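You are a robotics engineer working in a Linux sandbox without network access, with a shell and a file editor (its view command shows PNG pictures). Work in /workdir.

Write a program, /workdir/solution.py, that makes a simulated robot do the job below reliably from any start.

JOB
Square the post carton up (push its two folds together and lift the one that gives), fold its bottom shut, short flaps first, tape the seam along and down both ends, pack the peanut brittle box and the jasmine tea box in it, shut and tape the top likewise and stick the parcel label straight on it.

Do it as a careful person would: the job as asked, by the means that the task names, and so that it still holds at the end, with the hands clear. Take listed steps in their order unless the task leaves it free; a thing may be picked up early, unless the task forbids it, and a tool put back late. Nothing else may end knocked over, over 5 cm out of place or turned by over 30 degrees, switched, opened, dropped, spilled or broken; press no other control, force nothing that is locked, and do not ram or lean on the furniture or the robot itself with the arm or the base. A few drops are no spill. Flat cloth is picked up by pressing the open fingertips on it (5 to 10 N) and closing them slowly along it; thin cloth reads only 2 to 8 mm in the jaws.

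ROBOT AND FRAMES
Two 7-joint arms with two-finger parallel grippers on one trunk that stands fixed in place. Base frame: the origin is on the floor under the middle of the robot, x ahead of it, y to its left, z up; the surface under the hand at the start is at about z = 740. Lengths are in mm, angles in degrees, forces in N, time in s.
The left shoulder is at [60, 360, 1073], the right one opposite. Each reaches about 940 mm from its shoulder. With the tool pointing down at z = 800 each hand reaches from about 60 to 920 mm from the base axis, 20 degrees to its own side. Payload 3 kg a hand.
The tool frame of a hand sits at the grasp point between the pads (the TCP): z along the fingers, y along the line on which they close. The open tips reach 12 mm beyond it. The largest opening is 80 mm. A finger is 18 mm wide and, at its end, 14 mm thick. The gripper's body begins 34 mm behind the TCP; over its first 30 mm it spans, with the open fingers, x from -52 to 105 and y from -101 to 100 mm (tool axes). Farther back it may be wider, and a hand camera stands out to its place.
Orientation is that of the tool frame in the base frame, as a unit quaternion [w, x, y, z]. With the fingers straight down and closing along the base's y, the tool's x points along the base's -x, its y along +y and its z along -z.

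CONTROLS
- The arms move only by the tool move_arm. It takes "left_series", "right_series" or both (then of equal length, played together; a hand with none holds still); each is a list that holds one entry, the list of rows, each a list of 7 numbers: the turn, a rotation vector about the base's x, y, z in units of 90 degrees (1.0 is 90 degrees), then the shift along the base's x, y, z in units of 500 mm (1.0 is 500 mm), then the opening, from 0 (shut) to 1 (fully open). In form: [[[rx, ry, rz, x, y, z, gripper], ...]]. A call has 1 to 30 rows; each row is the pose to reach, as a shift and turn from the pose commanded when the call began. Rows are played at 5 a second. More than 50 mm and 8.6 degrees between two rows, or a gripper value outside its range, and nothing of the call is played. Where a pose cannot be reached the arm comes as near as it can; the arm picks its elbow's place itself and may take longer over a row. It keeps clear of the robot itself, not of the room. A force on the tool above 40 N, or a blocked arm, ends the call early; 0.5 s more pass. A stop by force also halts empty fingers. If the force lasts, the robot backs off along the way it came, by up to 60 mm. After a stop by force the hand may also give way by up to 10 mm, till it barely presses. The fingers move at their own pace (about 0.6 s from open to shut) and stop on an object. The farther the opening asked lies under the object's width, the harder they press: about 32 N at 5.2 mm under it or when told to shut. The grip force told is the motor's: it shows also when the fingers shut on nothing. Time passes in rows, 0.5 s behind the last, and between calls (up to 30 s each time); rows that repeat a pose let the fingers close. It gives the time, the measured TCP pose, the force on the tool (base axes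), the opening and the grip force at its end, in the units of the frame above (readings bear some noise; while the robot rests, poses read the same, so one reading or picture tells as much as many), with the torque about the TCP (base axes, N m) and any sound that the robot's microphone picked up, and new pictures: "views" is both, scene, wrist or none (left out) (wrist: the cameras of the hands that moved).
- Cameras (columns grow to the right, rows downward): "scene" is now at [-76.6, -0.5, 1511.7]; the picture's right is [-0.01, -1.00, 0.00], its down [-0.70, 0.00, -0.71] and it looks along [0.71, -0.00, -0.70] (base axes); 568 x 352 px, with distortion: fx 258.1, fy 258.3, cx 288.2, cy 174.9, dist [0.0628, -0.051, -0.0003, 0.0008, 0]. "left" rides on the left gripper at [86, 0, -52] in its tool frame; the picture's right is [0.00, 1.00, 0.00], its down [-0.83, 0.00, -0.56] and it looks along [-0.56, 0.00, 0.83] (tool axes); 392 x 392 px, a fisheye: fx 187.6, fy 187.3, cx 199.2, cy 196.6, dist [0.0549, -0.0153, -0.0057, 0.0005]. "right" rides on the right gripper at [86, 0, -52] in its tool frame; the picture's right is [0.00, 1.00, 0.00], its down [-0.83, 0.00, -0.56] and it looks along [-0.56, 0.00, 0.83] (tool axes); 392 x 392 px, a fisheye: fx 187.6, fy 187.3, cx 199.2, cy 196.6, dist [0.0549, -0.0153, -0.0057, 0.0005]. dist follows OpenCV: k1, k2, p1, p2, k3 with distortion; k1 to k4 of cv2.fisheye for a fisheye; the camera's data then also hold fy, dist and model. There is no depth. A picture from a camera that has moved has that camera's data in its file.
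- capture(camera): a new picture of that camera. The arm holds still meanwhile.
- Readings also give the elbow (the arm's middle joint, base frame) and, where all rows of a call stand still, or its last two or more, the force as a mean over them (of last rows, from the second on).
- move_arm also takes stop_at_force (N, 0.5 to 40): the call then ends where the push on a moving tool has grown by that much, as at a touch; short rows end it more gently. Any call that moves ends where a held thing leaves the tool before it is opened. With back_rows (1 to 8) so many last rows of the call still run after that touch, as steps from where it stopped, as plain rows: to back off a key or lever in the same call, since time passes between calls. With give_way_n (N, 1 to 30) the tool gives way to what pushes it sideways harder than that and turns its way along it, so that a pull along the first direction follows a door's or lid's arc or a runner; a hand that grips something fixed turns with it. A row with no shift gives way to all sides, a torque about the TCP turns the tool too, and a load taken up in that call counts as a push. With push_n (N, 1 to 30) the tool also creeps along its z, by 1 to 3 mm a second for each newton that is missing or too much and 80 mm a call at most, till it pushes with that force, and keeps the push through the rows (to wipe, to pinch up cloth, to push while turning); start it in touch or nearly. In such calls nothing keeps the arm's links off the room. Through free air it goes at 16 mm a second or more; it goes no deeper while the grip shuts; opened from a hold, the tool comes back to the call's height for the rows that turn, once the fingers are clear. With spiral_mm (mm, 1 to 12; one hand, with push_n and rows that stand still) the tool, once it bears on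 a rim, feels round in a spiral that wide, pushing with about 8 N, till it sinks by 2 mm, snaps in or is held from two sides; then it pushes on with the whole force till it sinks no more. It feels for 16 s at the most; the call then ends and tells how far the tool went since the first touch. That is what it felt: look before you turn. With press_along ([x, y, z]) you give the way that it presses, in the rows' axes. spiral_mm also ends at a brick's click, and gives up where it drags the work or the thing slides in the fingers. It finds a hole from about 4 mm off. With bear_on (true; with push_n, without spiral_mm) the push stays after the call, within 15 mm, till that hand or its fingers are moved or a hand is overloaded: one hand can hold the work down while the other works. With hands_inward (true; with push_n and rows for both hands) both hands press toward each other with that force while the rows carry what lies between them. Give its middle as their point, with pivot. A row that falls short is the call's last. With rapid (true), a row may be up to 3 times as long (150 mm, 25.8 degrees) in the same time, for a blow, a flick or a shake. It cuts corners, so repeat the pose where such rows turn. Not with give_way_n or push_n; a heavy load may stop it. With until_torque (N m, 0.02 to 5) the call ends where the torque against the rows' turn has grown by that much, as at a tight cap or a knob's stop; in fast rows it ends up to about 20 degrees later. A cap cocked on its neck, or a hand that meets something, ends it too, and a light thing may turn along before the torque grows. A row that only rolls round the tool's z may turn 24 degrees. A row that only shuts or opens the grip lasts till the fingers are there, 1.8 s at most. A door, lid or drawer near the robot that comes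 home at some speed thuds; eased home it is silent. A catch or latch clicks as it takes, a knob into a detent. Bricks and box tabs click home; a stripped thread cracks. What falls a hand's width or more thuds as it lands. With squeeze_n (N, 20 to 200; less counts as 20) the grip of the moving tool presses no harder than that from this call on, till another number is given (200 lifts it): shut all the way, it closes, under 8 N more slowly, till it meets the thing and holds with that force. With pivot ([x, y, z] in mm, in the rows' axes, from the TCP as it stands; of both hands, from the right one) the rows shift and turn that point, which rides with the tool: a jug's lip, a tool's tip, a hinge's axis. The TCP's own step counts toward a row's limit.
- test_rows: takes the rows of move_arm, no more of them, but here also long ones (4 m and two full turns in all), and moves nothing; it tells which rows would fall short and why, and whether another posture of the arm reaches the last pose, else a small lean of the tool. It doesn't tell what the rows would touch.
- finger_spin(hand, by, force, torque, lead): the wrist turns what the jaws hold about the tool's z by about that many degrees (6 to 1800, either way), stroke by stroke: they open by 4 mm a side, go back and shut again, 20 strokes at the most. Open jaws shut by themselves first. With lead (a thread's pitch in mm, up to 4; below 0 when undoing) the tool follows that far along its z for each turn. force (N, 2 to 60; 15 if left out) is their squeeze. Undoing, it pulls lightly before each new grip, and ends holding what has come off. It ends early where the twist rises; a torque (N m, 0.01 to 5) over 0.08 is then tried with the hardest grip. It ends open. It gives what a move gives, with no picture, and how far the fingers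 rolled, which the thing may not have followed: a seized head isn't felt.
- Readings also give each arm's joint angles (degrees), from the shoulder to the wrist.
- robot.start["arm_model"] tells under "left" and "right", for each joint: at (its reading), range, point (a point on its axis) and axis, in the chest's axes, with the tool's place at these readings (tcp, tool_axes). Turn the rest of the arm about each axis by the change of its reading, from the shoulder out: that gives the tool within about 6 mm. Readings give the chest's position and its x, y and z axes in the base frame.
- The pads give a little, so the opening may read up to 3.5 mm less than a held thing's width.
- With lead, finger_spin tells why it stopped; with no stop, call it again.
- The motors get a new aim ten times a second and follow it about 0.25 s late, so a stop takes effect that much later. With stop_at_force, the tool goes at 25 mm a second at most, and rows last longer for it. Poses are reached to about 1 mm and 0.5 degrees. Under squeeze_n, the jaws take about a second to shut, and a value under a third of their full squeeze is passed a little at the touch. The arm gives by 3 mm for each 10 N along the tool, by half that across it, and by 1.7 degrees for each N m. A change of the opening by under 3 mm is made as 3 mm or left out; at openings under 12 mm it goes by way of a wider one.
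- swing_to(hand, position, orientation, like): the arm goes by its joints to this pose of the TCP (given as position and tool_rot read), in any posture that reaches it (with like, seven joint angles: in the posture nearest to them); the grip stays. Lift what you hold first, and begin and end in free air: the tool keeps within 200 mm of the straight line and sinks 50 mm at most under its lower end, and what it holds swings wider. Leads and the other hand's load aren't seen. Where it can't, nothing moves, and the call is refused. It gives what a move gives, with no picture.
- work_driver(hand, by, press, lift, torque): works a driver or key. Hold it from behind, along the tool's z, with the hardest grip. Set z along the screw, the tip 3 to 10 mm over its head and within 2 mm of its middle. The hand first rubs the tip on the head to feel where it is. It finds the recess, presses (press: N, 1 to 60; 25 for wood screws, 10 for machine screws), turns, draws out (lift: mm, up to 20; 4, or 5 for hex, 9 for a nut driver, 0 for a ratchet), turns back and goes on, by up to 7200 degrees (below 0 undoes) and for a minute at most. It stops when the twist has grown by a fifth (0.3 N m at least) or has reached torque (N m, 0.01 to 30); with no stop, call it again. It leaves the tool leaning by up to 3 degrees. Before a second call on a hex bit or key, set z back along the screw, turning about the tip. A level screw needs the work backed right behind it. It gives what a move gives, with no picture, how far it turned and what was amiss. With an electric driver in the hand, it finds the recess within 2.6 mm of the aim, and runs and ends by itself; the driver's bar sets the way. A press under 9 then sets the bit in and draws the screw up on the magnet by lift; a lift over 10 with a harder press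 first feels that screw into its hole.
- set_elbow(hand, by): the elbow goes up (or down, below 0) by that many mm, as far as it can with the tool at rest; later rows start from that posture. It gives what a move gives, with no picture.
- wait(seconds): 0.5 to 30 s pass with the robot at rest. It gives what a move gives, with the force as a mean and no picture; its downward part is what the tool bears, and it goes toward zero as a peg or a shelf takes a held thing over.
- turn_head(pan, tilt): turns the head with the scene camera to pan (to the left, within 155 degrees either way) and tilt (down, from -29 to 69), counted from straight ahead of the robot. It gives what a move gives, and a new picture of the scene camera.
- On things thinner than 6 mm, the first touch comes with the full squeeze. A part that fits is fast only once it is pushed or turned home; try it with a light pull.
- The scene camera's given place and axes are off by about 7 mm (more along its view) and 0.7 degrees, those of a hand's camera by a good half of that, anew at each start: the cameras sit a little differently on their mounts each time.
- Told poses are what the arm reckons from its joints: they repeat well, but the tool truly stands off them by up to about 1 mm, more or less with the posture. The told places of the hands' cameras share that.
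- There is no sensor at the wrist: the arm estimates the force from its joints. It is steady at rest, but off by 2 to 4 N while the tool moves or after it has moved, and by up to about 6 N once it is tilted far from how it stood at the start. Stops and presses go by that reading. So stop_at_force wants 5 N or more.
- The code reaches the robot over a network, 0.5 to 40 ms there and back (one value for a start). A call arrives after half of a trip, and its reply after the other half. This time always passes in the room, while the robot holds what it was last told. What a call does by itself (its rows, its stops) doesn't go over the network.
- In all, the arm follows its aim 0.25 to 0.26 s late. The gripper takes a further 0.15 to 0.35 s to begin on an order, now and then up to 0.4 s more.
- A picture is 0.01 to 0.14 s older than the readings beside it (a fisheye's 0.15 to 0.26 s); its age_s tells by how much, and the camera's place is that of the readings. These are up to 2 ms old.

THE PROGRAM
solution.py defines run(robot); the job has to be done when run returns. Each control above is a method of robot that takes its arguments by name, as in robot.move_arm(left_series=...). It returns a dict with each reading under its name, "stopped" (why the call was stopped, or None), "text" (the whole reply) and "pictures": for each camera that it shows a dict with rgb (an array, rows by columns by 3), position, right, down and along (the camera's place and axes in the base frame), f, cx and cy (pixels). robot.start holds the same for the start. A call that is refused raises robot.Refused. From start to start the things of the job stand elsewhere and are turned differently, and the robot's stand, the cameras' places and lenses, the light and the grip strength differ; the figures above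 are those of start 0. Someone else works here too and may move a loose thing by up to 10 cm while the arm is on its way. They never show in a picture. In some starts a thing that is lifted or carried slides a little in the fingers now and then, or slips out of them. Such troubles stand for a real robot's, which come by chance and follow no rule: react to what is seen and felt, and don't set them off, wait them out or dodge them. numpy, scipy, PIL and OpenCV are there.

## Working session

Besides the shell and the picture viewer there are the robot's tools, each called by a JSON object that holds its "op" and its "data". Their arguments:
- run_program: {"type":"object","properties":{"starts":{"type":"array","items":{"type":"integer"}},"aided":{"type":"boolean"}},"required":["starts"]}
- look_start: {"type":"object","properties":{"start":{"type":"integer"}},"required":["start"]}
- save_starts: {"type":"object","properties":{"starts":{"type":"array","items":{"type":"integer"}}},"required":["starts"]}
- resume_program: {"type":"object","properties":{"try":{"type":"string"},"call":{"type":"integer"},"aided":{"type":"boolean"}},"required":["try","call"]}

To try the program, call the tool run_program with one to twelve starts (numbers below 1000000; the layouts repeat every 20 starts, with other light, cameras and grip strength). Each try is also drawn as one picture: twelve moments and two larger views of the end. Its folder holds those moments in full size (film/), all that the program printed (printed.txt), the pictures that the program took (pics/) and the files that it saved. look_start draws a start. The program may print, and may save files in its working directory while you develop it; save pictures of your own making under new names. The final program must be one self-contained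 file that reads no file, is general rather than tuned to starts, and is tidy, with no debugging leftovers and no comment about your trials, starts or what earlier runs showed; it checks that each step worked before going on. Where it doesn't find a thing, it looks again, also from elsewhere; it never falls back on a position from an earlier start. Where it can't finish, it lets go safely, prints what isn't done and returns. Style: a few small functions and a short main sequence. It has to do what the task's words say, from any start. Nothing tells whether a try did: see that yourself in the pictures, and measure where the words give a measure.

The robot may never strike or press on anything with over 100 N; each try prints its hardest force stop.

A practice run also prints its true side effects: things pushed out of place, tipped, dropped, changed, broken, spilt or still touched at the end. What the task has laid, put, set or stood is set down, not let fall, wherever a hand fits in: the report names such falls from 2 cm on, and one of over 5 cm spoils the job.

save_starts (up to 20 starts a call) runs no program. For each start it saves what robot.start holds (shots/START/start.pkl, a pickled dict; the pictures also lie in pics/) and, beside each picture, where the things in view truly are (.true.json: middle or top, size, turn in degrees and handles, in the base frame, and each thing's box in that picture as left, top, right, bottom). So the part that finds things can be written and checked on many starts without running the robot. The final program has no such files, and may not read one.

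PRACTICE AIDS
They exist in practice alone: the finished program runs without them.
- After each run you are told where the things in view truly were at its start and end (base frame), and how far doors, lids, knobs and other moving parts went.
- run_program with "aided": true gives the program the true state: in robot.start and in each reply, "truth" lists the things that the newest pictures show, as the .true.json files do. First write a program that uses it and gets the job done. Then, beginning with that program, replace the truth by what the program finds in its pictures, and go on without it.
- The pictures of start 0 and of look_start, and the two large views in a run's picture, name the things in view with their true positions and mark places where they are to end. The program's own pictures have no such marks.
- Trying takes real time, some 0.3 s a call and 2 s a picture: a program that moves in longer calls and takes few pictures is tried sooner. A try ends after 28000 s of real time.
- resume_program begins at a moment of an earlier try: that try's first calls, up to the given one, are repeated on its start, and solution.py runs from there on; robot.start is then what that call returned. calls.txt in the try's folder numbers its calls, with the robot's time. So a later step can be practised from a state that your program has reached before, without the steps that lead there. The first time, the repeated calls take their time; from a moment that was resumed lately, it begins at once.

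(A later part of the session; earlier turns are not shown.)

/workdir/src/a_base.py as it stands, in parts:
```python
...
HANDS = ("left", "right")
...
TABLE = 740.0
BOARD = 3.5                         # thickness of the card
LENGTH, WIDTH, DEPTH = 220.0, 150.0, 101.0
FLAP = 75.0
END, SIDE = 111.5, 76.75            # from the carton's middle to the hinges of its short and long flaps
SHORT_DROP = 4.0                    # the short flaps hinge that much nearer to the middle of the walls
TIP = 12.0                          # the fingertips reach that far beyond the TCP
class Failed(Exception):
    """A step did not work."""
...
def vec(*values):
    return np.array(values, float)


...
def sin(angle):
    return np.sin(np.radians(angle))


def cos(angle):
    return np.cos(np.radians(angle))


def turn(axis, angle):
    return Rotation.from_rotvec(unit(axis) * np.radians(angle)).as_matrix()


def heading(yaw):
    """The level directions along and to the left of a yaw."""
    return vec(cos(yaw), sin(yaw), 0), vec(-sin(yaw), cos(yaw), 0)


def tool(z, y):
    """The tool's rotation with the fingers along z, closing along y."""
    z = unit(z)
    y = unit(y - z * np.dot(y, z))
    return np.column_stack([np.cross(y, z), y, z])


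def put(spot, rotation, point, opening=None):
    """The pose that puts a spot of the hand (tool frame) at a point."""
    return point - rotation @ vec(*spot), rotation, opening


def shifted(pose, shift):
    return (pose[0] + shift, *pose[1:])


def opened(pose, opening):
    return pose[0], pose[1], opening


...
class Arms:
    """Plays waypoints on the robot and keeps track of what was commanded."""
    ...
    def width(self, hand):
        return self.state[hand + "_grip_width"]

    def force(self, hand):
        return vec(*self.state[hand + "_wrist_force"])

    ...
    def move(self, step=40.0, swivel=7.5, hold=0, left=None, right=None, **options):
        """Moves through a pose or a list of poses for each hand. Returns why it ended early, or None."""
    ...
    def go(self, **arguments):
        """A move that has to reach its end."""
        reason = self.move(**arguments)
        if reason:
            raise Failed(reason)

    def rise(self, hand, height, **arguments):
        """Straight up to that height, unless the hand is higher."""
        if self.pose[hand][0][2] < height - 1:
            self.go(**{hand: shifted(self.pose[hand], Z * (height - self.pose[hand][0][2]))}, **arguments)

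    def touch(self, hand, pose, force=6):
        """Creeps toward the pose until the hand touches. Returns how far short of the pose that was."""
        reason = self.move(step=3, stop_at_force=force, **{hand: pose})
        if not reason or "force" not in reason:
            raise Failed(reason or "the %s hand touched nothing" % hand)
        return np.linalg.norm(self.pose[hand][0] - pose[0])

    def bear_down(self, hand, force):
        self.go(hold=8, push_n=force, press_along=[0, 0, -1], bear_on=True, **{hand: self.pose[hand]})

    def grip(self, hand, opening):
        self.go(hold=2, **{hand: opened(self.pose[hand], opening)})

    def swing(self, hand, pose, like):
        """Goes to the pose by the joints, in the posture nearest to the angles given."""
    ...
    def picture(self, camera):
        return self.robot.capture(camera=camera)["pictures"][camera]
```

```bash
cd /workdir/src && ls && cat > d_steps.py <<'E'
# ---------------------------------------------------------------- moving about

DOWN = tool(-Z, Y)
CLEAR = 1090.0                      # at this height a hand is clear of everything on the table
PARKED = {"left": (vec(380, 330, 1120), DOWN, None), "right": (vec(380, -560, 1120), DOWN, None)}
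POSTURE = {                         # joint angles that keep each task away from the joints' ends
    "left parked": [-5, 0, 0, 135, 0, 45, 0], "right parked": [-30, 0, 0, 135, 0, 45, -30],
    "pinch": [80, 45, -10, 105, -115, 70, 68], "fold": [19, 42, 16, 96, 108, 61, -144],
    "hold seam": [89, 44, -39, 85, -21, 37, 78], "hold side": [43, 44, 0, 81, 59, 35, -91],
    "gun": [-14, 37, 6, 79, 82, 96, 61], "above": [0, 20, 10, 100, 0, 60, -70],
    "left clamp": [34, 43, 4, 93, 97, 44, -132], "right clamp": [4, 32, -23, 115, 70, 87, -149],
}


def park(arms, hand):
    arms.rise(hand, CLEAR)
    arms.swing(hand, PARKED[hand], POSTURE[hand + " parked"])


def leaning(along, angle):
    """Fingers down and closing along the carton; the hand leans to the right, which raises its camera."""
    return turn(along, angle) @ tool(-Z, along)


def from_side(along, side, pitch):
    """Pointing across the carton from its left (side 1) or right (-1), pitched down, the camera below."""
    return tool(-Z * sin(pitch) - np.cross(Z, along) * side * cos(pitch), along * side)


# ---------------------------------------------------------------- squaring up

def slide(arms, start, goal):
    """Drags the flat carton under two fingertips. A place is (middle, yaw)."""
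    def hands(place, height):
        ahead, left = heading(place[1])
        return {hand: (place[0] + left * side * 130 + Z * (TABLE + height), tool(-Z, ahead), 0)
                for hand, side in zip(HANDS, (1, -1))}
    arms.go(**hands(start, 120))
    arms.go(step=20, **hands(start, 32))
    arms.go(step=4, hold=2, **hands(start, 19))
    arms.go(step=8, swivel=2, hold=2, **hands(goal, 19))
    arms.go(step=20, **hands(goal, 120))


def square_up(arms, middle, yaw):
    """Pushes the folds together, lifts the right one and bends the walls past square so that they stay up."""
    ahead, left = heading(yaw)
    upright = tool(-Z, ahead)
    by_left = middle + left * 200 + Z * (TABLE + 14), upright, 0
    by_right = middle - left * 201 + Z * (TABLE + 15), upright, 0
    arms.go(left=shifted(by_left, Z * 90), right=shifted(by_right, Z * 90))
    arms.go(left=shifted(by_left, Z * 10), right=shifted(by_right, Z * 10), step=20)
    arms.go(left=by_left, right=by_right, step=4, hold=1)
    arms.touch("right", shifted(by_right, left * 40), 7)
    arms.go(left=shifted(by_left, -left * 12), right=shifted(arms.pose["right"], left * 12 + Z * 12), step=3, hold=2)

    def heel(angle):        # the left fold moves right as the walls rise, which makes room for the left hand
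        return middle + left * (191 - min(80, WIDTH * (1 - cos(angle)))) + Z * (TABLE + BOARD)

    def crest(angle):       # the right fold
        return heel(angle) - left * (LENGTH + WIDTH * cos(angle) + BOARD * sin(angle)) + Z * WIDTH * sin(angle)

    def stop(angle, press=0):
        lean = np.interp(angle, [42, 72], [0, 28])
        point = heel(angle) - left * (lean / 3 * cos(angle) - BOARD * sin(angle) + press) + Z * (lean / 3 * sin(angle) - 1.5)
        return put((-9, 0, TIP), turn(ahead, -lean) @ upright, point)

    def lifter(angle, press=0):
        return put((9, 0, TIP), upright, crest(angle) + left * press - Z * 3)

    def fork(angle, press=0, away=0):   # the open fingers stand astride the right fold
        away += max(0, 14 * (np.tan(np.radians(max(0, angle - 90))) - np.tan(np.radians(12))))
        point = crest(angle) + left * (70 / cos(12) - away) + Z * (BOARD - press)
        return put((0, 35, TIP), tool(left * sin(12) - Z * cos(12), left), point, 70)

    def squeeze(angle):
        return np.interp(angle, [8, 20, 40], [12, 3, 2])

    def weight(angle):
        return np.interp(angle, [16, 30, 62, 76, 100, 115], [0, -2, -2, 4, 4, 0])

    angles = [6, 8, 10, 13, 16, 20, 25, 30, 35, 40, 45, 50, 55, 58]
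    arms.go(left=[stop(a, squeeze(a)) for a in angles], right=[lifter(a, squeeze(a)) for a in angles], hold=1)
    angles = np.linspace(52, 16, 8)
    arms.go(left=[stop(a) for a in angles], right=[lifter(a) for a in angles])
    arms.go(right=[lifter(16, -8), shifted(lifter(16, -8), Z * 90), shifted(fork(16, 0, 10), Z * 90), shifted(fork(16, 0, 10), Z * 30)])
    arms.go(right=[fork(16, 0, 10), fork(16)], step=6)
    angles = np.r_[np.linspace(20, 55, 9), np.linspace(59, 78, 6)]
    arms.go(left=[stop(a, 2) for a in angles], right=[fork(a, weight(a)) for a in angles], hold=1)
    angles = np.linspace(81, 93, 5)
    arms.go(left=[shifted(stop(78, 2), left * 80 * (cos(78) - cos(a))) for a in angles],
            right=[fork(a, weight(a)) for a in angles], hold=1)
    p, r, _ = arms.pose["left"]
    arms.go(left=[(p + left * 10 + Z * 40, r, 0), (p + left * 30 + Z * 130, upright, 0), (p + left * 150 + Z * 250, upright, 0)], step=30)
    for _ in range(2):
        arms.go(right=[fork(a, weight(a)) for a in np.linspace(96, 133, 10)], hold=10)
        arms.go(right=[fork(a, np.interp(a, [100, 130], [-2, 0])) for a in np.linspace(130, 92, 8)], hold=1)
    arms.go(right=[fork(a, np.interp(a, [84, 90], [-8, -4])) for a in np.linspace(90, 75, 6)] + [fork(75, -60, 10)], hold=1, step=10)


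def stand_up(arms, eyes, middle, goal):
    """Takes the lying carton by its upper flap and stands it bottom up at the goal (middle, yaw)."""
    floor, yaw, skew = eyes.lying(middle)
    ahead, left = heading(yaw)
    edge = floor - left * WIDTH * cos(skew) - ahead * (DEPTH / 2 + FLAP) + Z * (TABLE + 5.5 + WIDTH * sin(skew))
    hold = tool(turn(Z, -15) @ ahead, Z)
    pinch = edge + ahead * 10, hold, 40
    arms.go(right=shifted(arms.pose["right"], -Y * 250))
    arms.swing("left", shifted(pinch, -hold[:, 2] * 60 + Y * 60 + Z * 80), POSTURE["pinch"])
    arms.go(left=[shifted(pinch, -hold[:, 2] * 45), pinch], step=15)
    arms.grip("left", 0)
    if not 1.5 < arms.width("left") < 7:
        raise Failed("the flap is not in the fingers")
    along, across = heading(goal[1])
    quarter = goal[1] + 90 - yaw
    rim = goal[0] + across * SIDE - along * WIDTH / 2 * cos(skew) + Z * (TABLE + 2 * FLAP + DEPTH - 10)

    def tipped(point, angle, swung):
        return point, turn(Z, swung) @ turn(left, angle) @ hold, 0

    p = pinch[0]
    arms.go(left=[tipped(p + Z * 40, 0, 0), tipped(p + Z * 150 + left * 30, 25, 0), tipped(p + Z * 210 + left * 60, 60, 20),
                  tipped(rim + Z * 90, 90, quarter)])
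    arms.go(left=tipped(rim + Z * 12, 90, quarter), step=20)
    arms.touch("left", tipped(rim - Z * 12, 90, quarter), 5)
    arms.grip("left", 32)
    park(arms, "left")


# ---------------------------------------------------------------- folding an end shut

def crease_short(arms, box, end):
    """Rolls a short flap (end 1: far, -1: near) over under a fingertip on its edge."""
    rotation = leaning(box.along, 20)

    def on_edge(angle, lift=0):
        point = box.at(end * (END - FLAP * sin(angle)), 10, FLAP * cos(angle) + 1.5 * sin(angle) - SHORT_DROP + lift)
        return put((-9, -end * 47, TIP), rotation, point, 80)

    arms.go(right=on_edge(0, 50))
    arms.go(right=on_edge(0, 9), step=20)
    felt = arms.touch("right", on_edge(0, -10)) - 12
    arms.go(right=[on_edge(a, felt * cos(a)) for a in np.linspace(0, 93, 16)], hold=2)
    arms.go(right=[on_edge(a, felt * cos(a)) for a in np.linspace(93, 40, 6)] + [on_edge(37, 60)], hold=1)


def overbend_short(arms, box, end):
    """Presses a creased short flap into the carton, so that it springs back less."""
    rotation = tool(-Z * cos(10) - box.along * end * sin(10), box.along)

    def on_face(angle, lift=0):
        radius, spot = (43, 54) if angle < 80 else (29, 40)
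        point = box.at(end * (END - radius * sin(angle) + 1.75 * cos(angle)), 0,
                       radius * cos(angle) + 1.75 * sin(angle) - SHORT_DROP + lift)
        return put((0, -end * spot, TIP), rotation, point, 80)

    arms.go(right=on_face(48, 100))
    arms.go(right=on_face(48, 6), step=20)
    arms.go(right=[on_face(a) for a in np.linspace(48, 126, 14)], hold=5)
    arms.go(right=[on_face(a) for a in np.linspace(126, 60, 10)], hold=1)
    arms.go(right=on_face(60, 110))


def fold_left_flap(arms, eyes, box):
    """The long flaps jam on raised short ones, so the right hand keeps those down until the left flap traps them."""
    def on_shorts(lift):
        return put((-9, 0, TIP), leaning(box.along, 20), box.at(0, 4, lift - SHORT_DROP), 80)

    def on_edge(angle, lift=0, away=0):
        point = box.at(-92, SIDE - FLAP * sin(angle) + away, FLAP * cos(angle) + 1.75 * sin(angle) + lift)
        return put((9, 47, TIP - 10), from_side(box.along, 1, np.interp(angle, [45, 85], [0, 25])), point, 80)

    start = box.flaps[0]
    arms.swing("left", on_edge(start, 70, 90), POSTURE["fold"])
    box = eyes.standing(box)
    arms.go(right=on_shorts(130))
    arms.go(right=on_shorts(42), step=15)
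    arms.go(right=on_shorts(1), step=5, hold=2)
    arms.go(left=[on_edge(start, 30), on_edge(start, 10)], step=20)
    felt = arms.touch("left", on_edge(start, -10)) - 12.5
    arms.go(left=[on_edge(a, np.interp(a, [15, 35], [felt, 0])) for a in np.arange(start, 44, 3)], hold=2)
    arms.go(right=[on_shorts(30), on_shorts(160)], step=12)
    arms.go(left=[on_edge(a) for a in np.linspace(45, 91, 12)], hold=2)
    arms.go(left=[on_edge(a) for a in np.linspace(90, 30, 9)] + [on_edge(30, 40, 40), on_edge(30, 120, 160)])


def fold_right_flap(arms, box):
    def on_edge(angle, lift=0):
        point = box.at(0, FLAP * sin(angle) - SIDE, FLAP * cos(angle) + 1.75 * sin(angle) + lift)
        return put((np.interp(angle, [60, 90], [0, -3]), 0, TIP), leaning(box.along, 20), point, 80)

    start = box.flaps[1]
    arms.go(right=on_edge(start, 50))
    arms.go(right=on_edge(start, 12), step=15)
    felt = arms.touch("right", on_edge(start, -8)) - 11
    arms.go(right=[on_edge(a, np.interp(a, [15, 35, 80, 90], [felt, -1, 0, 2])) for a in np.arange(start, 91, 4)], hold=2)
    arms.go(right=[on_edge(a) for a in np.linspace(90, 30, 9)] + [on_edge(30, 80)])


def hold_seam(arms, eyes, box):
    """The left hand presses both long flaps shut at the near end."""
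    def astride(lift, opening):
        return put((9, 0, TIP), tool(box.along * sin(50) - Z * cos(50), box.across), box.at(-85, 0, 1.75 + lift), opening)

    arms.swing("left", shifted(astride(130, 76), -box.along * 60), POSTURE["hold seam"])
    box = eyes.standing(box)
    arms.go(left=astride(80, 76))
    arms.go(left=astride(55, 76), step=15)
    arms.go(left=[astride(*a) for a in ((40, 70), (30, 56), (20, 46), (10, 40), (2, 40), (-5, 40))], step=4, hold=2)
    arms.bear_down("left", 22)
    return box


def shut(arms, eyes, box):
    for fold in crease_short, overbend_short:
        for end in -1, 1:
            box = eyes.standing(box)
            fold(arms, box, end)
    fold_left_flap(arms, eyes, box)
    box = eyes.standing(box)
    fold_right_flap(arms, box)
    return eyes.standing(hold_seam(arms, eyes, box))


# ---------------------------------------------------------------- taping

GRIP, ROLLER = vec(-42, -17, 0), vec(141.5, -50.5, 0)   # in the gun's frame: x to its head, z up as it lies


def take_gun(arms, eyes):
    arms.rise("right", CLEAR)
    centre, yaw = eyes.gun()
    grasp = centre + turn(Z, yaw) @ GRIP, turn(Z, yaw) @ DOWN, 50
    arms.go(right=[(grasp[0] * vec(1, 1, 0) + Z * 1000, *grasp[1:]), shifted(grasp, Z * 60)])
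    arms.go(right=grasp, step=15)
    arms.grip("right", 0)
    arms.rise("right", CLEAR, step=25)
    if not 18 < arms.width("right") < 26:
        raise Failed("the gun is not in the fingers")
    return grasp


def put_gun_back(arms, grasp):
    grasp = opened(grasp, 0)
    arms.go(right=(grasp[0] * vec(1, 1, 0) + Z * 1000, *grasp[1:]), step=25, swivel=5)
    arms.go(right=shifted(grasp, Z * 12), step=20)
    arms.move(right=shifted(grasp, -Z * 3), step=3, stop_at_force=6)
    arms.grip("right", 50)
    arms.rise("right", CLEAR)


def gun_at(box, x, z, slope):
    """The right hand's pose with the roller's axis at that place and the gun pointing at that slope."""
    head = -box.along * cos(slope) + Z * sin(slope)
    gun = np.column_stack([head, np.cross(-box.across, head), -box.across])
    return box.at(x, 0, z) + gun @ (GRIP - ROLLER), gun @ DOWN, 0


def hold_side(arms, box):
    """The left hand leaves the seam to the gun and bears on the flap beside it."""
    def beside(lift):
        return put((9, 0, TIP), from_side(box.along, 1, 45), box.at(10, 60, 1.75 + lift), 80)

    held = arms.pose["left"]
    arms.go(left=[shifted(held, Z * 20 - box.along * 20), shifted(held, Z * 90 - box.along * 60 + box.across * 140)], step=20)
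    arms.swing("left", shifted(beside(70), box.across * 90), POSTURE["hold side"])
    arms.go(left=beside(10), step=20)
    arms.go(left=beside(-5), step=2, hold=1)
    arms.bear_down("left", 24)


def tape(arms, eyes, box):
    """Up the far wall, along the seam, down the near wall, and cut."""
    grasp = take_gun(arms, eyes)
    arms.go(right=shifted(gun_at(box, 110, 90, -90), -box.across * 120), step=25, swivel=5)
    arms.swing("right", gun_at(box, 120, 70, -90), POSTURE["gun"])
    arms.go(right=[gun_at(box, 138, 25, -90), gun_at(box, 138, -50, -90)], step=15)
    arms.go(right=gun_at(box, 121, -50, -90), step=3, hold=3)
    note(arms, "far wall")
    arms.go(right=[gun_at(box, 121, -4, -90)] + [gun_at(box, 111 + 10 * cos(a), 14 * sin(a) - 2, -90 - a / 8) for a in np.linspace(15, 90, 8)]
            + [gun_at(box, 70, 12, -102)], step=4, hold=1)
    note(arms, "top")
    hold_side(arms, box)
    arms.go(right=[gun_at(box, -40, 12, -102), gun_at(box, -105, 11, -135)], step=5, swivel=2, hold=1)
    note(arms, "end")
    finish_tape(arms, eyes, box, grasp)


def finish_tape(arms, eyes, box, grasp):
    arms.go(right=[gun_at(box, -111 - 11 * sin(a), 13 * cos(a) - 2, -135 - a / 9) for a in np.linspace(0, 90, 8)], step=3)
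    arms.go(right=gun_at(box, -122, -58, -145), step=3, hold=2)
    note(arms, "near wall")
    arms.go(right=gun_at(box, -127, -58, -115), swivel=2, hold=2)
    note(arms, "cut")
    arms.go(right=gun_at(box, -160, -58, -115), step=4)
    arms.go(right=shifted(gun_at(box, -160, 60, -110), -box.across * 120), step=10)
    note(arms, "away")
    put_gun_back(arms, grasp)
    arms.go(left=shifted(arms.pose["left"], Z * 60 + box.across * 40), step=20)


# ---------------------------------------------------------------- turning over

def turn_over(arms, eyes, box, goal):
    """Clamps the long walls between the hands and rolls the carton end over end onto the goal (middle, yaw)."""
    def hands(place, height, pitch, roll=0, gap=-3.0):
        along, across = heading(place[1])
        edge = 9 * min(1, pitch / 5) * (1 if roll else -1)
        return {hand: put((edge, 0, TIP), turn(across, -roll) @ from_side(along, side, -pitch if roll == 180 else pitch),
                          place[0] + across * side * (WIDTH / 2 + BOARD + gap) + Z * height, 80)
                for hand, side in zip(HANDS, (1, -1))}

    def through(poses):
        return {hand: [p[hand] for p in poses] for hand in HANDS}

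    low = TABLE + 108
    arms.rise("left", box.hinge + 100)
    box = eyes.standing(box)
    here = box.middle, box.yaw
    for hand, pose in hands(here, low + 160, 48, gap=90).items():
        arms.swing(hand, pose, POSTURE[hand + " clamp"])
    arms.go(step=25, **through([hands(here, low + 90, 48, gap=25), hands(here, low, 48, gap=15)]))
    arms.go(step=2, hold=2, **hands(here, low, 48))
    note(arms, "clamp")
    arms.go(step=10, swivel=4, **through([hands(here, low + 30, 48)] + [hands(here, low + 90, a) for a in (30, 15, 5, 0)]))
    note(arms, "up")
    arms.go(swivel=6, **through([hands(here, low + 90, 0, a) for a in (60, 120, 180)]))
    note(arms, "rolled")
    down = TABLE + box.hinge + 1.75 - low
    arms.go(step=10, swivel=4, **through([hands(here, low + 90, a, 180) for a in (5, 15, 30)] + [hands(goal, down + 50, 48, 180), hands(goal, down + 8, 48, 180)]))
    arms.go(step=2, hold=2, **hands(goal, down, 48, 180))
    note(arms, "down")
    arms.go(step=3, **hands(goal, down, 48, 180, 12))
    arms.go(**through([hands(goal, down + 40, 48, 180, 30), hands(goal, down + 230, 48, 180, 90)]))
    for hand in HANDS:
        park(arms, hand)
    return Carton(*goal, TABLE + 1.75 + DEPTH)


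E
cat > b_types.py <<'E'
class Carton(namedtuple("Carton", "middle yaw hinge skew flaps", defaults=(90.0, (0.0, 0.0, 0.0, 0.0)))):
    """The standing carton: its middle on the floor plan, the yaw of its seam, the height of its long flaps' hinges,
    the angle between its walls, and how far the left, right, near and far flap are folded in."""

    @property
    def along(self):
        return heading(self.yaw)[0]

    @property
    def across(self):
        return heading(self.yaw)[1]

    def at(self, x, y, z):
        return self.middle + self.along * x + self.across * y + Z * (self.hinge + z)


E
cat > x_truth.py <<'E'
np.set_printoptions(precision=1, suppress=True, linewidth=160)
import json as _json
def note(arms,tag):
    s=arms.state; print(' ',tag,'#%d'%NC[0],'FL',arms.force('left'),'FR',arms.force('right'),'MR',s['right_moment'],'w',s['right_grip_width'],*[v for k,v in s.items() if 'sound' in k])
NC=[0]; TRUTH={}; LOG=[]
class Spy:
    def __init__(s,r):
        s.r=r; s.start=r.start; s.Refused=r.Refused
        for t in r.start.get('truth') or []: TRUTH[t['name']]=t
    def __getattr__(s,n):
        def f(**k):
            NC[0]+=1; r=getattr(s.r,n)(**k)
            for t in r.get('truth') or []: TRUTH[t['name']]=dict(t,call=NC[0])
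            return r
        return f
def fresh(): return {n:t for n,t in TRUTH.items() if t.get('call',0)>=NC[0]-1}
def true_box(T,hinge):
    F=vec(1,1,0); P=lambda n: vec(*T['post carton '+n]['centre'])*F
    w=[T[n]['now'] if 'back' not in n else 180-T[n]['now'] for n in('post carton left wall','post carton right wall','post carton back wall') if n in T]
    w=w[0] if w else 89.3
    g=T['post carton inside']; ax,lt=heading(g['yaw']); c=vec(*g['top'])*F
    if 'post carton' in T: c=vec(*T['post carton']['centre'])*F; sg=np.sign((vec(*g['top'])-c)@lt); c=c+turn(Z,sg*w)@ax*75+lt*sg*1.75
    yaw=(g['yaw']+90)%180-90; e='bottom' if hinge>900 else 'top'; ax,lt=heading(yaw); fl=[None]*4
    for n,t in T.items():
        if n.endswith(e+' flap'):
            d=vec(*t['centre'])*F-c; k=(0 if d@lt>0 else 1) if ('front' in n or 'back' in n) else (3 if d@ax>0 else 2); fl[k]=t['now']
    return Carton(c,yaw,hinge,w,tuple(fl))
class TrueEyes:
    def __init__(s,arms): s.arms=arms
    def snap(s,hand='right'):
        s.arms.picture('scene'); s.arms.picture(hand); return fresh()
    def above(s,middle,yaw,top):
        ax,lt=heading(yaw); s.arms.rise('right',top+40)
        s.arms.go(right=(middle-lt*70+Z*(top+140),leaning(ax,20),80),hold=2)
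    def flat(s):
        g=TRUTH['post carton']; yaw=g['yaw']+90; return vec(*g['centre'][:2],0)-heading(yaw)[1]*75,yaw
    def lying(s,m):
        s.above(m,0,900); T=s.snap(); g=TRUTH['post carton']
        w=[T[n]['now'] if 'back' not in n else 180-T[n]['now'] for n in('post carton left wall','post carton right wall','post carton back wall') if n in T][0]
        print('lying #%d'%NC[0],g['centre'],g['yaw']+90,w); return vec(*g['centre'][:2],0),g['yaw']+90,w
    def standing(s,box):
        s.above(box.middle,box.yaw,box.hinge+75); T=s.snap(); b=true_box(T,box.hinge)
        b=b._replace(flaps=tuple(o if f is None else f for f,o in zip(b.flaps,box.flaps)))
        print('box #%d'%NC[0],b.middle[:2],b.yaw,round(b.skew,1),b.flaps); return b
    def gun(s):
        s.arms.picture('scene'); g=TRUTH['red tape gun']; return vec(*g['centre']),g['yaw']
E
cat > z_dev.py <<'E'
def run(robot):
    arms=Arms(Spy(robot)); eyes=TrueEyes(arms)
    m,yaw=eyes.flat(); spot=vec(615,-305,0); work=vec(595,-245,0),0.
    try:
        slide(arms,(m,yaw),(spot,0)); square_up(arms,spot,0); stand_up(arms,eyes,spot,work)
        box=shut(arms,eyes,Carton(*work,917.)); tape(arms,eyes,box)
        box=turn_over(arms,eyes,box,(vec(590,-220,0),-3.)); eyes.standing(box)
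    except Failed as e: print('FAILED #%d'%NC[0],e); arms.picture('scene')
E
cat > mk.sh <<'E'
cd /workdir/src; cat a_base.py b_types.py d_steps.py x_truth.py z_dev.py > ../solution.py; python3 -m py_compile ../solution.py
E
sh mk.sh
```

```text
a_base.py
```

{"op": "run_program", "data": {"starts": [19], "aided": true}}

```text
start 19: the program ran to its end; ended at 32 s after 16 calls; force stops 1, the hardest at 40 N; side effects: pc carton right is still touched; pc carton left is still touched; picture: runs/037_start19/film.png
truly, at the start (base frame, mm): post carton middle [642.0, -225.0, 742.0], turned -90.0 degrees; peanut brittle box middle [614.0, 32.0, 758.0], turned -96.0 degrees; post carton inside top [597.0, -225.0, 818.0], turned -90.0 degrees; jasmine tea box middle [525.0, 179.0, 760.0], turned 162.0 degrees; parcel label middle [717.0, 30.0, 815.0], turned -90.0 degrees; post carton back bottom flap middle [553.0, -375.0, 751.0], turned to 0.0 degrees (shut 90.0, open 0.0); label feeder middle [743.0, 30.0, 777.0], turned -90.0 degrees; post carton front bottom flap middle [553.0, -225.0, 742.0], turned to 0.0 degrees (shut 90.0, open 0.0); post carton left bottom flap middle [557.0, -190.0, 748.0], turned to 0.0 degrees (shut 90.0, open 0.0); post carton back wall middle [642.0, -375.0, 751.0], turned to 178.0 degrees (shut 90.0, open 0.0); post carton left wall middle [642.0, -190.0, 748.0], turned to 2.0 degrees (shut 90.0, open 0.0); post carton back top flap middle [731.0, -375.0, 751.0], turned to 0.0 degrees (shut 90.0, open 0.0); post carton front top flap middle [731.0, -225.0, 742.0], turned to 0.0 degrees (shut 90.0, open 0.0); post carton left top flap middle [727.0, -190.0, 748.0], turned to 0.0 degrees (shut 90.0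, open 0.0); red tape gun middle [651.0, -636.0, 769.0], turned 10.0 degrees
truly, at the end (base frame, mm): post carton middle [616.0, -272.0, 742.0], turned -90.0 degrees; peanut brittle box middle [614.0, 32.0, 758.0], turned -96.0 degrees; post carton inside top [572.0, -271.0, 819.0], turned -90.0 degrees; jasmine tea box middle [525.0, 179.0, 760.0], turned 162.0 degrees; parcel label middle [717.0, 30.0, 815.0], turned -90.0 degrees; post carton left wall middle [616.0, -212.0, 799.0], turned to 46.0 degrees (shut 90.0, open 0.0); post carton back wall middle [617.0, -375.0, 855.0], turned to 134.0 degrees (shut 90.0, open 0.0); post carton right bottom flap middle [532.0, -435.0, 798.0], turned to 0.0 degrees (shut 90.0, open 0.0); post carton left bottom flap middle [531.0, -212.0, 799.0], turned to 0.0 degrees (shut 90.0, open 0.0); post carton left top flap middle [701.0, -212.0, 799.0], turned to 0.0 degrees (shut 90.0, open 0.0); post carton back bottom flap middle [528.0, -375.0, 855.0], turned to 0.0 degrees (shut 90.0, open 0.0); post carton back top flap middle [705.0, -375.0, 855.0], turned to 0.0 degrees (shut 90.0, open 0.0); post carton front bottom flap middle [528.0, -272.0, 742.0], turned to 0.1 degrees (shut 90.0, open 0.0); post carton front top flap middle [705.0, -272.0, 742.0], turned to 0.1 degrees (shut 90.0, open 0.0); red tape gun middle [651.0, -636.0, 769.0], turned 10.0 degrees; label feeder middle [743.0, 30.0, 777.0], turned -90.0 degrees
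truly, parts that move: post carton back bottom flap turns from 90 (shut) to 0 (open) degrees: 0 at the start, 0 to 0 on the way, 0 at the end; post carton front bottom flap turns from 90 (shut) to 0 (open) degrees: 0 at the start, 0 to 0.1 on the way, 0.1 at the end; post carton left bottom flap turns from 90 (shut) to 0 (open) degrees: 0 at the start, 0 to 0 on the way, 0 at the end; post carton back wall turns from 90 (shut) to 0 (open) degrees: 178 at the start, 119.9 to 178 on the way, 134 at the end; post carton left wall turns from 90 (shut) to 0 (open) degrees: 2 at the start, 2 to 60.1 on the way, 46 at the end; post carton back top flap turns from 90 (shut) to 0 (open) degrees: 0 at the start, 0 to 0 on the way, 0 at the end; post carton front top flap turns from 90 (shut) to 0 (open) degrees: 0 at the start, 0 to 0.1 on the way, 0.1 at the end; post carton left top flap turns from 90 (shut) to 0 (open) degrees: 0 at the start, 0 to 0 on the way, 0 at the end
FAILED #15 stopped in row 9 (left hand): the force on the tool passed its limit at 40 N (the readings are from after the stop); the commanded pose is now the measured one
```

```bash
cd /workdir; ls; ls src dev; cat src/mk.sh; cat src/a_base.py src/b_types.py
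```

```text
__pycache__
dev
pics
runs
shots
solution.py
src
start0
dev:
cam.py
crop.py
fl.py
k1.py
k2.py
k3.py
kin.py
lay.py
lib0.py
lib1.py
mont.py
sq.py
t1.py
t2.py
t3.py
t4.py
t5.py
t6.py
tp.py

src:
a_base.py
b_types.py
d_steps.py
mk.sh
x_truth.py
z_dev.py
cd /workdir/src; cat a_base.py b_types.py d_steps.py x_truth.py z_dev.py > ../solution.py; python3 -m py_compile ../solution.py
"""Squares up a post carton, shuts and tapes its bottom, packs it, shuts and tapes its top, and labels it.

Lengths are in mm and angles in degrees. A pose is (position, rotation matrix, opening in mm) of a hand.
"""
from collections import namedtuple

import cv2
import numpy as np
from scipy.optimize import least_squares
from scipy.spatial import cKDTree
from scipy.spatial.transform import Rotation

HANDS = ("left", "right")
X, Y, Z = np.eye(3)
TABLE = 740.0
BOARD = 3.5                         # thickness of the card
LENGTH, WIDTH, DEPTH = 220.0, 150.0, 101.0
FLAP = 75.0
END, SIDE = 111.5, 76.75            # from the carton's middle to the hinges of its short and long flaps
SHORT_DROP = 4.0                    # the short flaps hinge that much nearer to the middle of the walls
TIP = 12.0                          # the fingertips reach that far beyond the TCP


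class Failed(Exception):
    """A step did not work."""


# ---------------------------------------------------------------- geometry

def vec(*values):
    return np.array(values, float)


def unit(v):
    return np.asarray(v, float) / np.linalg.norm(v)


def sin(angle):
    return np.sin(np.radians(angle))


def cos(angle):
    return np.cos(np.radians(angle))


def turn(axis, angle):
    return Rotation.from_rotvec(unit(axis) * np.radians(angle)).as_matrix()


def heading(yaw):
    """The level directions along and to the left of a yaw."""
    return vec(cos(yaw), sin(yaw), 0), vec(-sin(yaw), cos(yaw), 0)


def tool(z, y):
    """The tool's rotation with the fingers along z, closing along y."""
    z = unit(z)
    y = unit(y - z * np.dot(y, z))
    return np.column_stack([np.cross(y, z), y, z])


def put(spot, rotation, point, opening=None):
    """The pose that puts a spot of the hand (tool frame) at a point."""
    return point - rotation @ vec(*spot), rotation, opening


def shifted(pose, shift):
    return (pose[0] + shift, *pose[1:])


def opened(pose, opening):
    return pose[0], pose[1], opening


# ---------------------------------------------------------------- the arms

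class Arms:
    """Plays waypoints on the robot and keeps track of what was commanded."""

    def __init__(self, robot):
        self.robot, self.state = robot, robot.start
        self.pose = {}
        for hand in HANDS:
            holding = self.state[hand + "_gripper_force"] > 5
            self.pose[hand] = (*self.measured(hand), 0.0 if holding else min(80.0, self.width(hand)))

    def measured(self, hand):
        w, x, y, z = self.state[hand + "_tool_rot"]
        return vec(*self.state[hand + "_position"]), Rotation.from_quat([x, y, z, w]).as_matrix()

    def width(self, hand):
        return self.state[hand + "_grip_width"]

    def force(self, hand):
        return vec(*self.state[hand + "_wrist_force"])

    def rows(self, waypoints, step, swivel):
        """Even rows through the waypoints; the hands pass theirs together."""
        now = {hand: self.pose[hand] for hand in waypoints}
        rows = {hand: [] for hand in waypoints}
        for k in range(max(map(len, waypoints.values()))):
            legs = {}
            for hand, poses in waypoints.items():
                p, r, opening = poses[min(k, len(poses) - 1)]
                legs[hand] = p - now[hand][0], Rotation.from_matrix(r @ now[hand][1].T).as_rotvec(), opening
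            count = max(max(np.linalg.norm(d) / step, np.degrees(np.linalg.norm(v)) / swivel) for d, v, _ in legs.values())
            for hand, (d, v, opening) in legs.items():
                p, r, before = now[hand]
                for t in np.linspace(0, 1, max(1, int(np.ceil(count))) + 1)[1:]:
                    now[hand] = p + d * t, Rotation.from_rotvec(v * t).as_matrix() @ r, before if opening is None else opening
                    rows[hand].append(now[hand])
        return rows

    def move(self, step=40.0, swivel=7.5, hold=0, left=None, right=None, **options):
        """Moves through a pose or a list of poses for each hand. Returns why it ended early, or None."""
        waypoints = {hand: poses if isinstance(poses, list) else [poses]
                     for hand, poses in zip(HANDS, (left, right)) if poses is not None}
        rows = {hand: r + r[-1:] * hold for hand, r in self.rows(waypoints, step, swivel).items()}
        for first in range(0, len(next(iter(rows.values()))), 30):
            series = {}
            for hand in rows:
                p0, r0, _ = self.pose[hand]
                part = rows[hand][first:first + 30]
                series[hand + "_series"] = [[[*map(float, Rotation.from_matrix(r @ r0.T).as_rotvec() / (np.pi / 2)),
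                                              *map(float, (p - p0) / 500), float(opening / 80)] for p, r, opening in part]]
                self.pose[hand] = part[-1]
            self.state = self.robot.move_arm(views="none", **series, **options)
            reason = self.state["stopped"] or next((v for k, v in self.state.items() if "out of reach" in k), None)
            if reason or "push_n" in options:
                for hand in HANDS if reason else rows:
                    self.pose[hand] = (*self.measured(hand), self.pose[hand][2])
            if reason:
                return reason
        return None

    def go(self, **arguments):
        """A move that has to reach its end."""
        reason = self.move(**arguments)
        if reason:
            raise Failed(reason)

    def rise(self, hand, height, **arguments):
        """Straight up to that height, unless the hand is higher."""
        if self.pose[hand][0][2] < height - 1:
            self.go(**{hand: shifted(self.pose[hand], Z * (height - self.pose[hand][0][2]))}, **arguments)

    def touch(self, hand, pose, force=6):
        """Creeps toward the pose until the hand touches. Returns how far short of the pose that was."""
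        reason = self.move(step=3, stop_at_force=force, **{hand: pose})
        if not reason or "force" not in reason:
            raise Failed(reason or "the %s hand touched nothing" % hand)
        return np.linalg.norm(self.pose[hand][0] - pose[0])

    def bear_down(self, hand, force):
        self.go(hold=8, push_n=force, press_along=[0, 0, -1], bear_on=True, **{hand: self.pose[hand]})

    def grip(self, hand, opening):
        self.go(hold=2, **{hand: opened(self.pose[hand], opening)})

    def swing(self, hand, pose, like):
        """Goes to the pose by the joints, in the posture nearest to the angles given."""
        if pose[2] is not None and pose[2] != self.pose[hand][2]:
            self.grip(hand, pose[2])
        x, y, z, w = map(float, Rotation.from_matrix(pose[1]).as_quat())
        self.state = self.robot.swing_to(hand=hand, position=[*map(float, pose[0])], orientation=[w, x, y, z], like=like)
        self.pose[hand] = (*self.measured(hand), self.pose[hand][2])
        if self.state["stopped"]:
            raise Failed(self.state["stopped"])

    def picture(self, camera):
        return self.robot.capture(camera=camera)["pictures"][camera]


class Carton(namedtuple("Carton", "middle yaw hinge skew flaps", defaults=(90.0, (0.0, 0.0, 0.0, 0.0)))):
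    """The standing carton: its middle on the floor plan, the yaw of its seam, the height of its long flaps' hinges,
    the angle between its walls, and how far the left, right, near and far flap are folded in."""

    @property
    def along(self):
        return heading(self.yaw)[0]

    @property
    def across(self):
        return heading(self.yaw)[1]

    def at(self, x, y, z):
        return self.middle + self.along * x + self.across * y + Z * (self.hinge + z)
```

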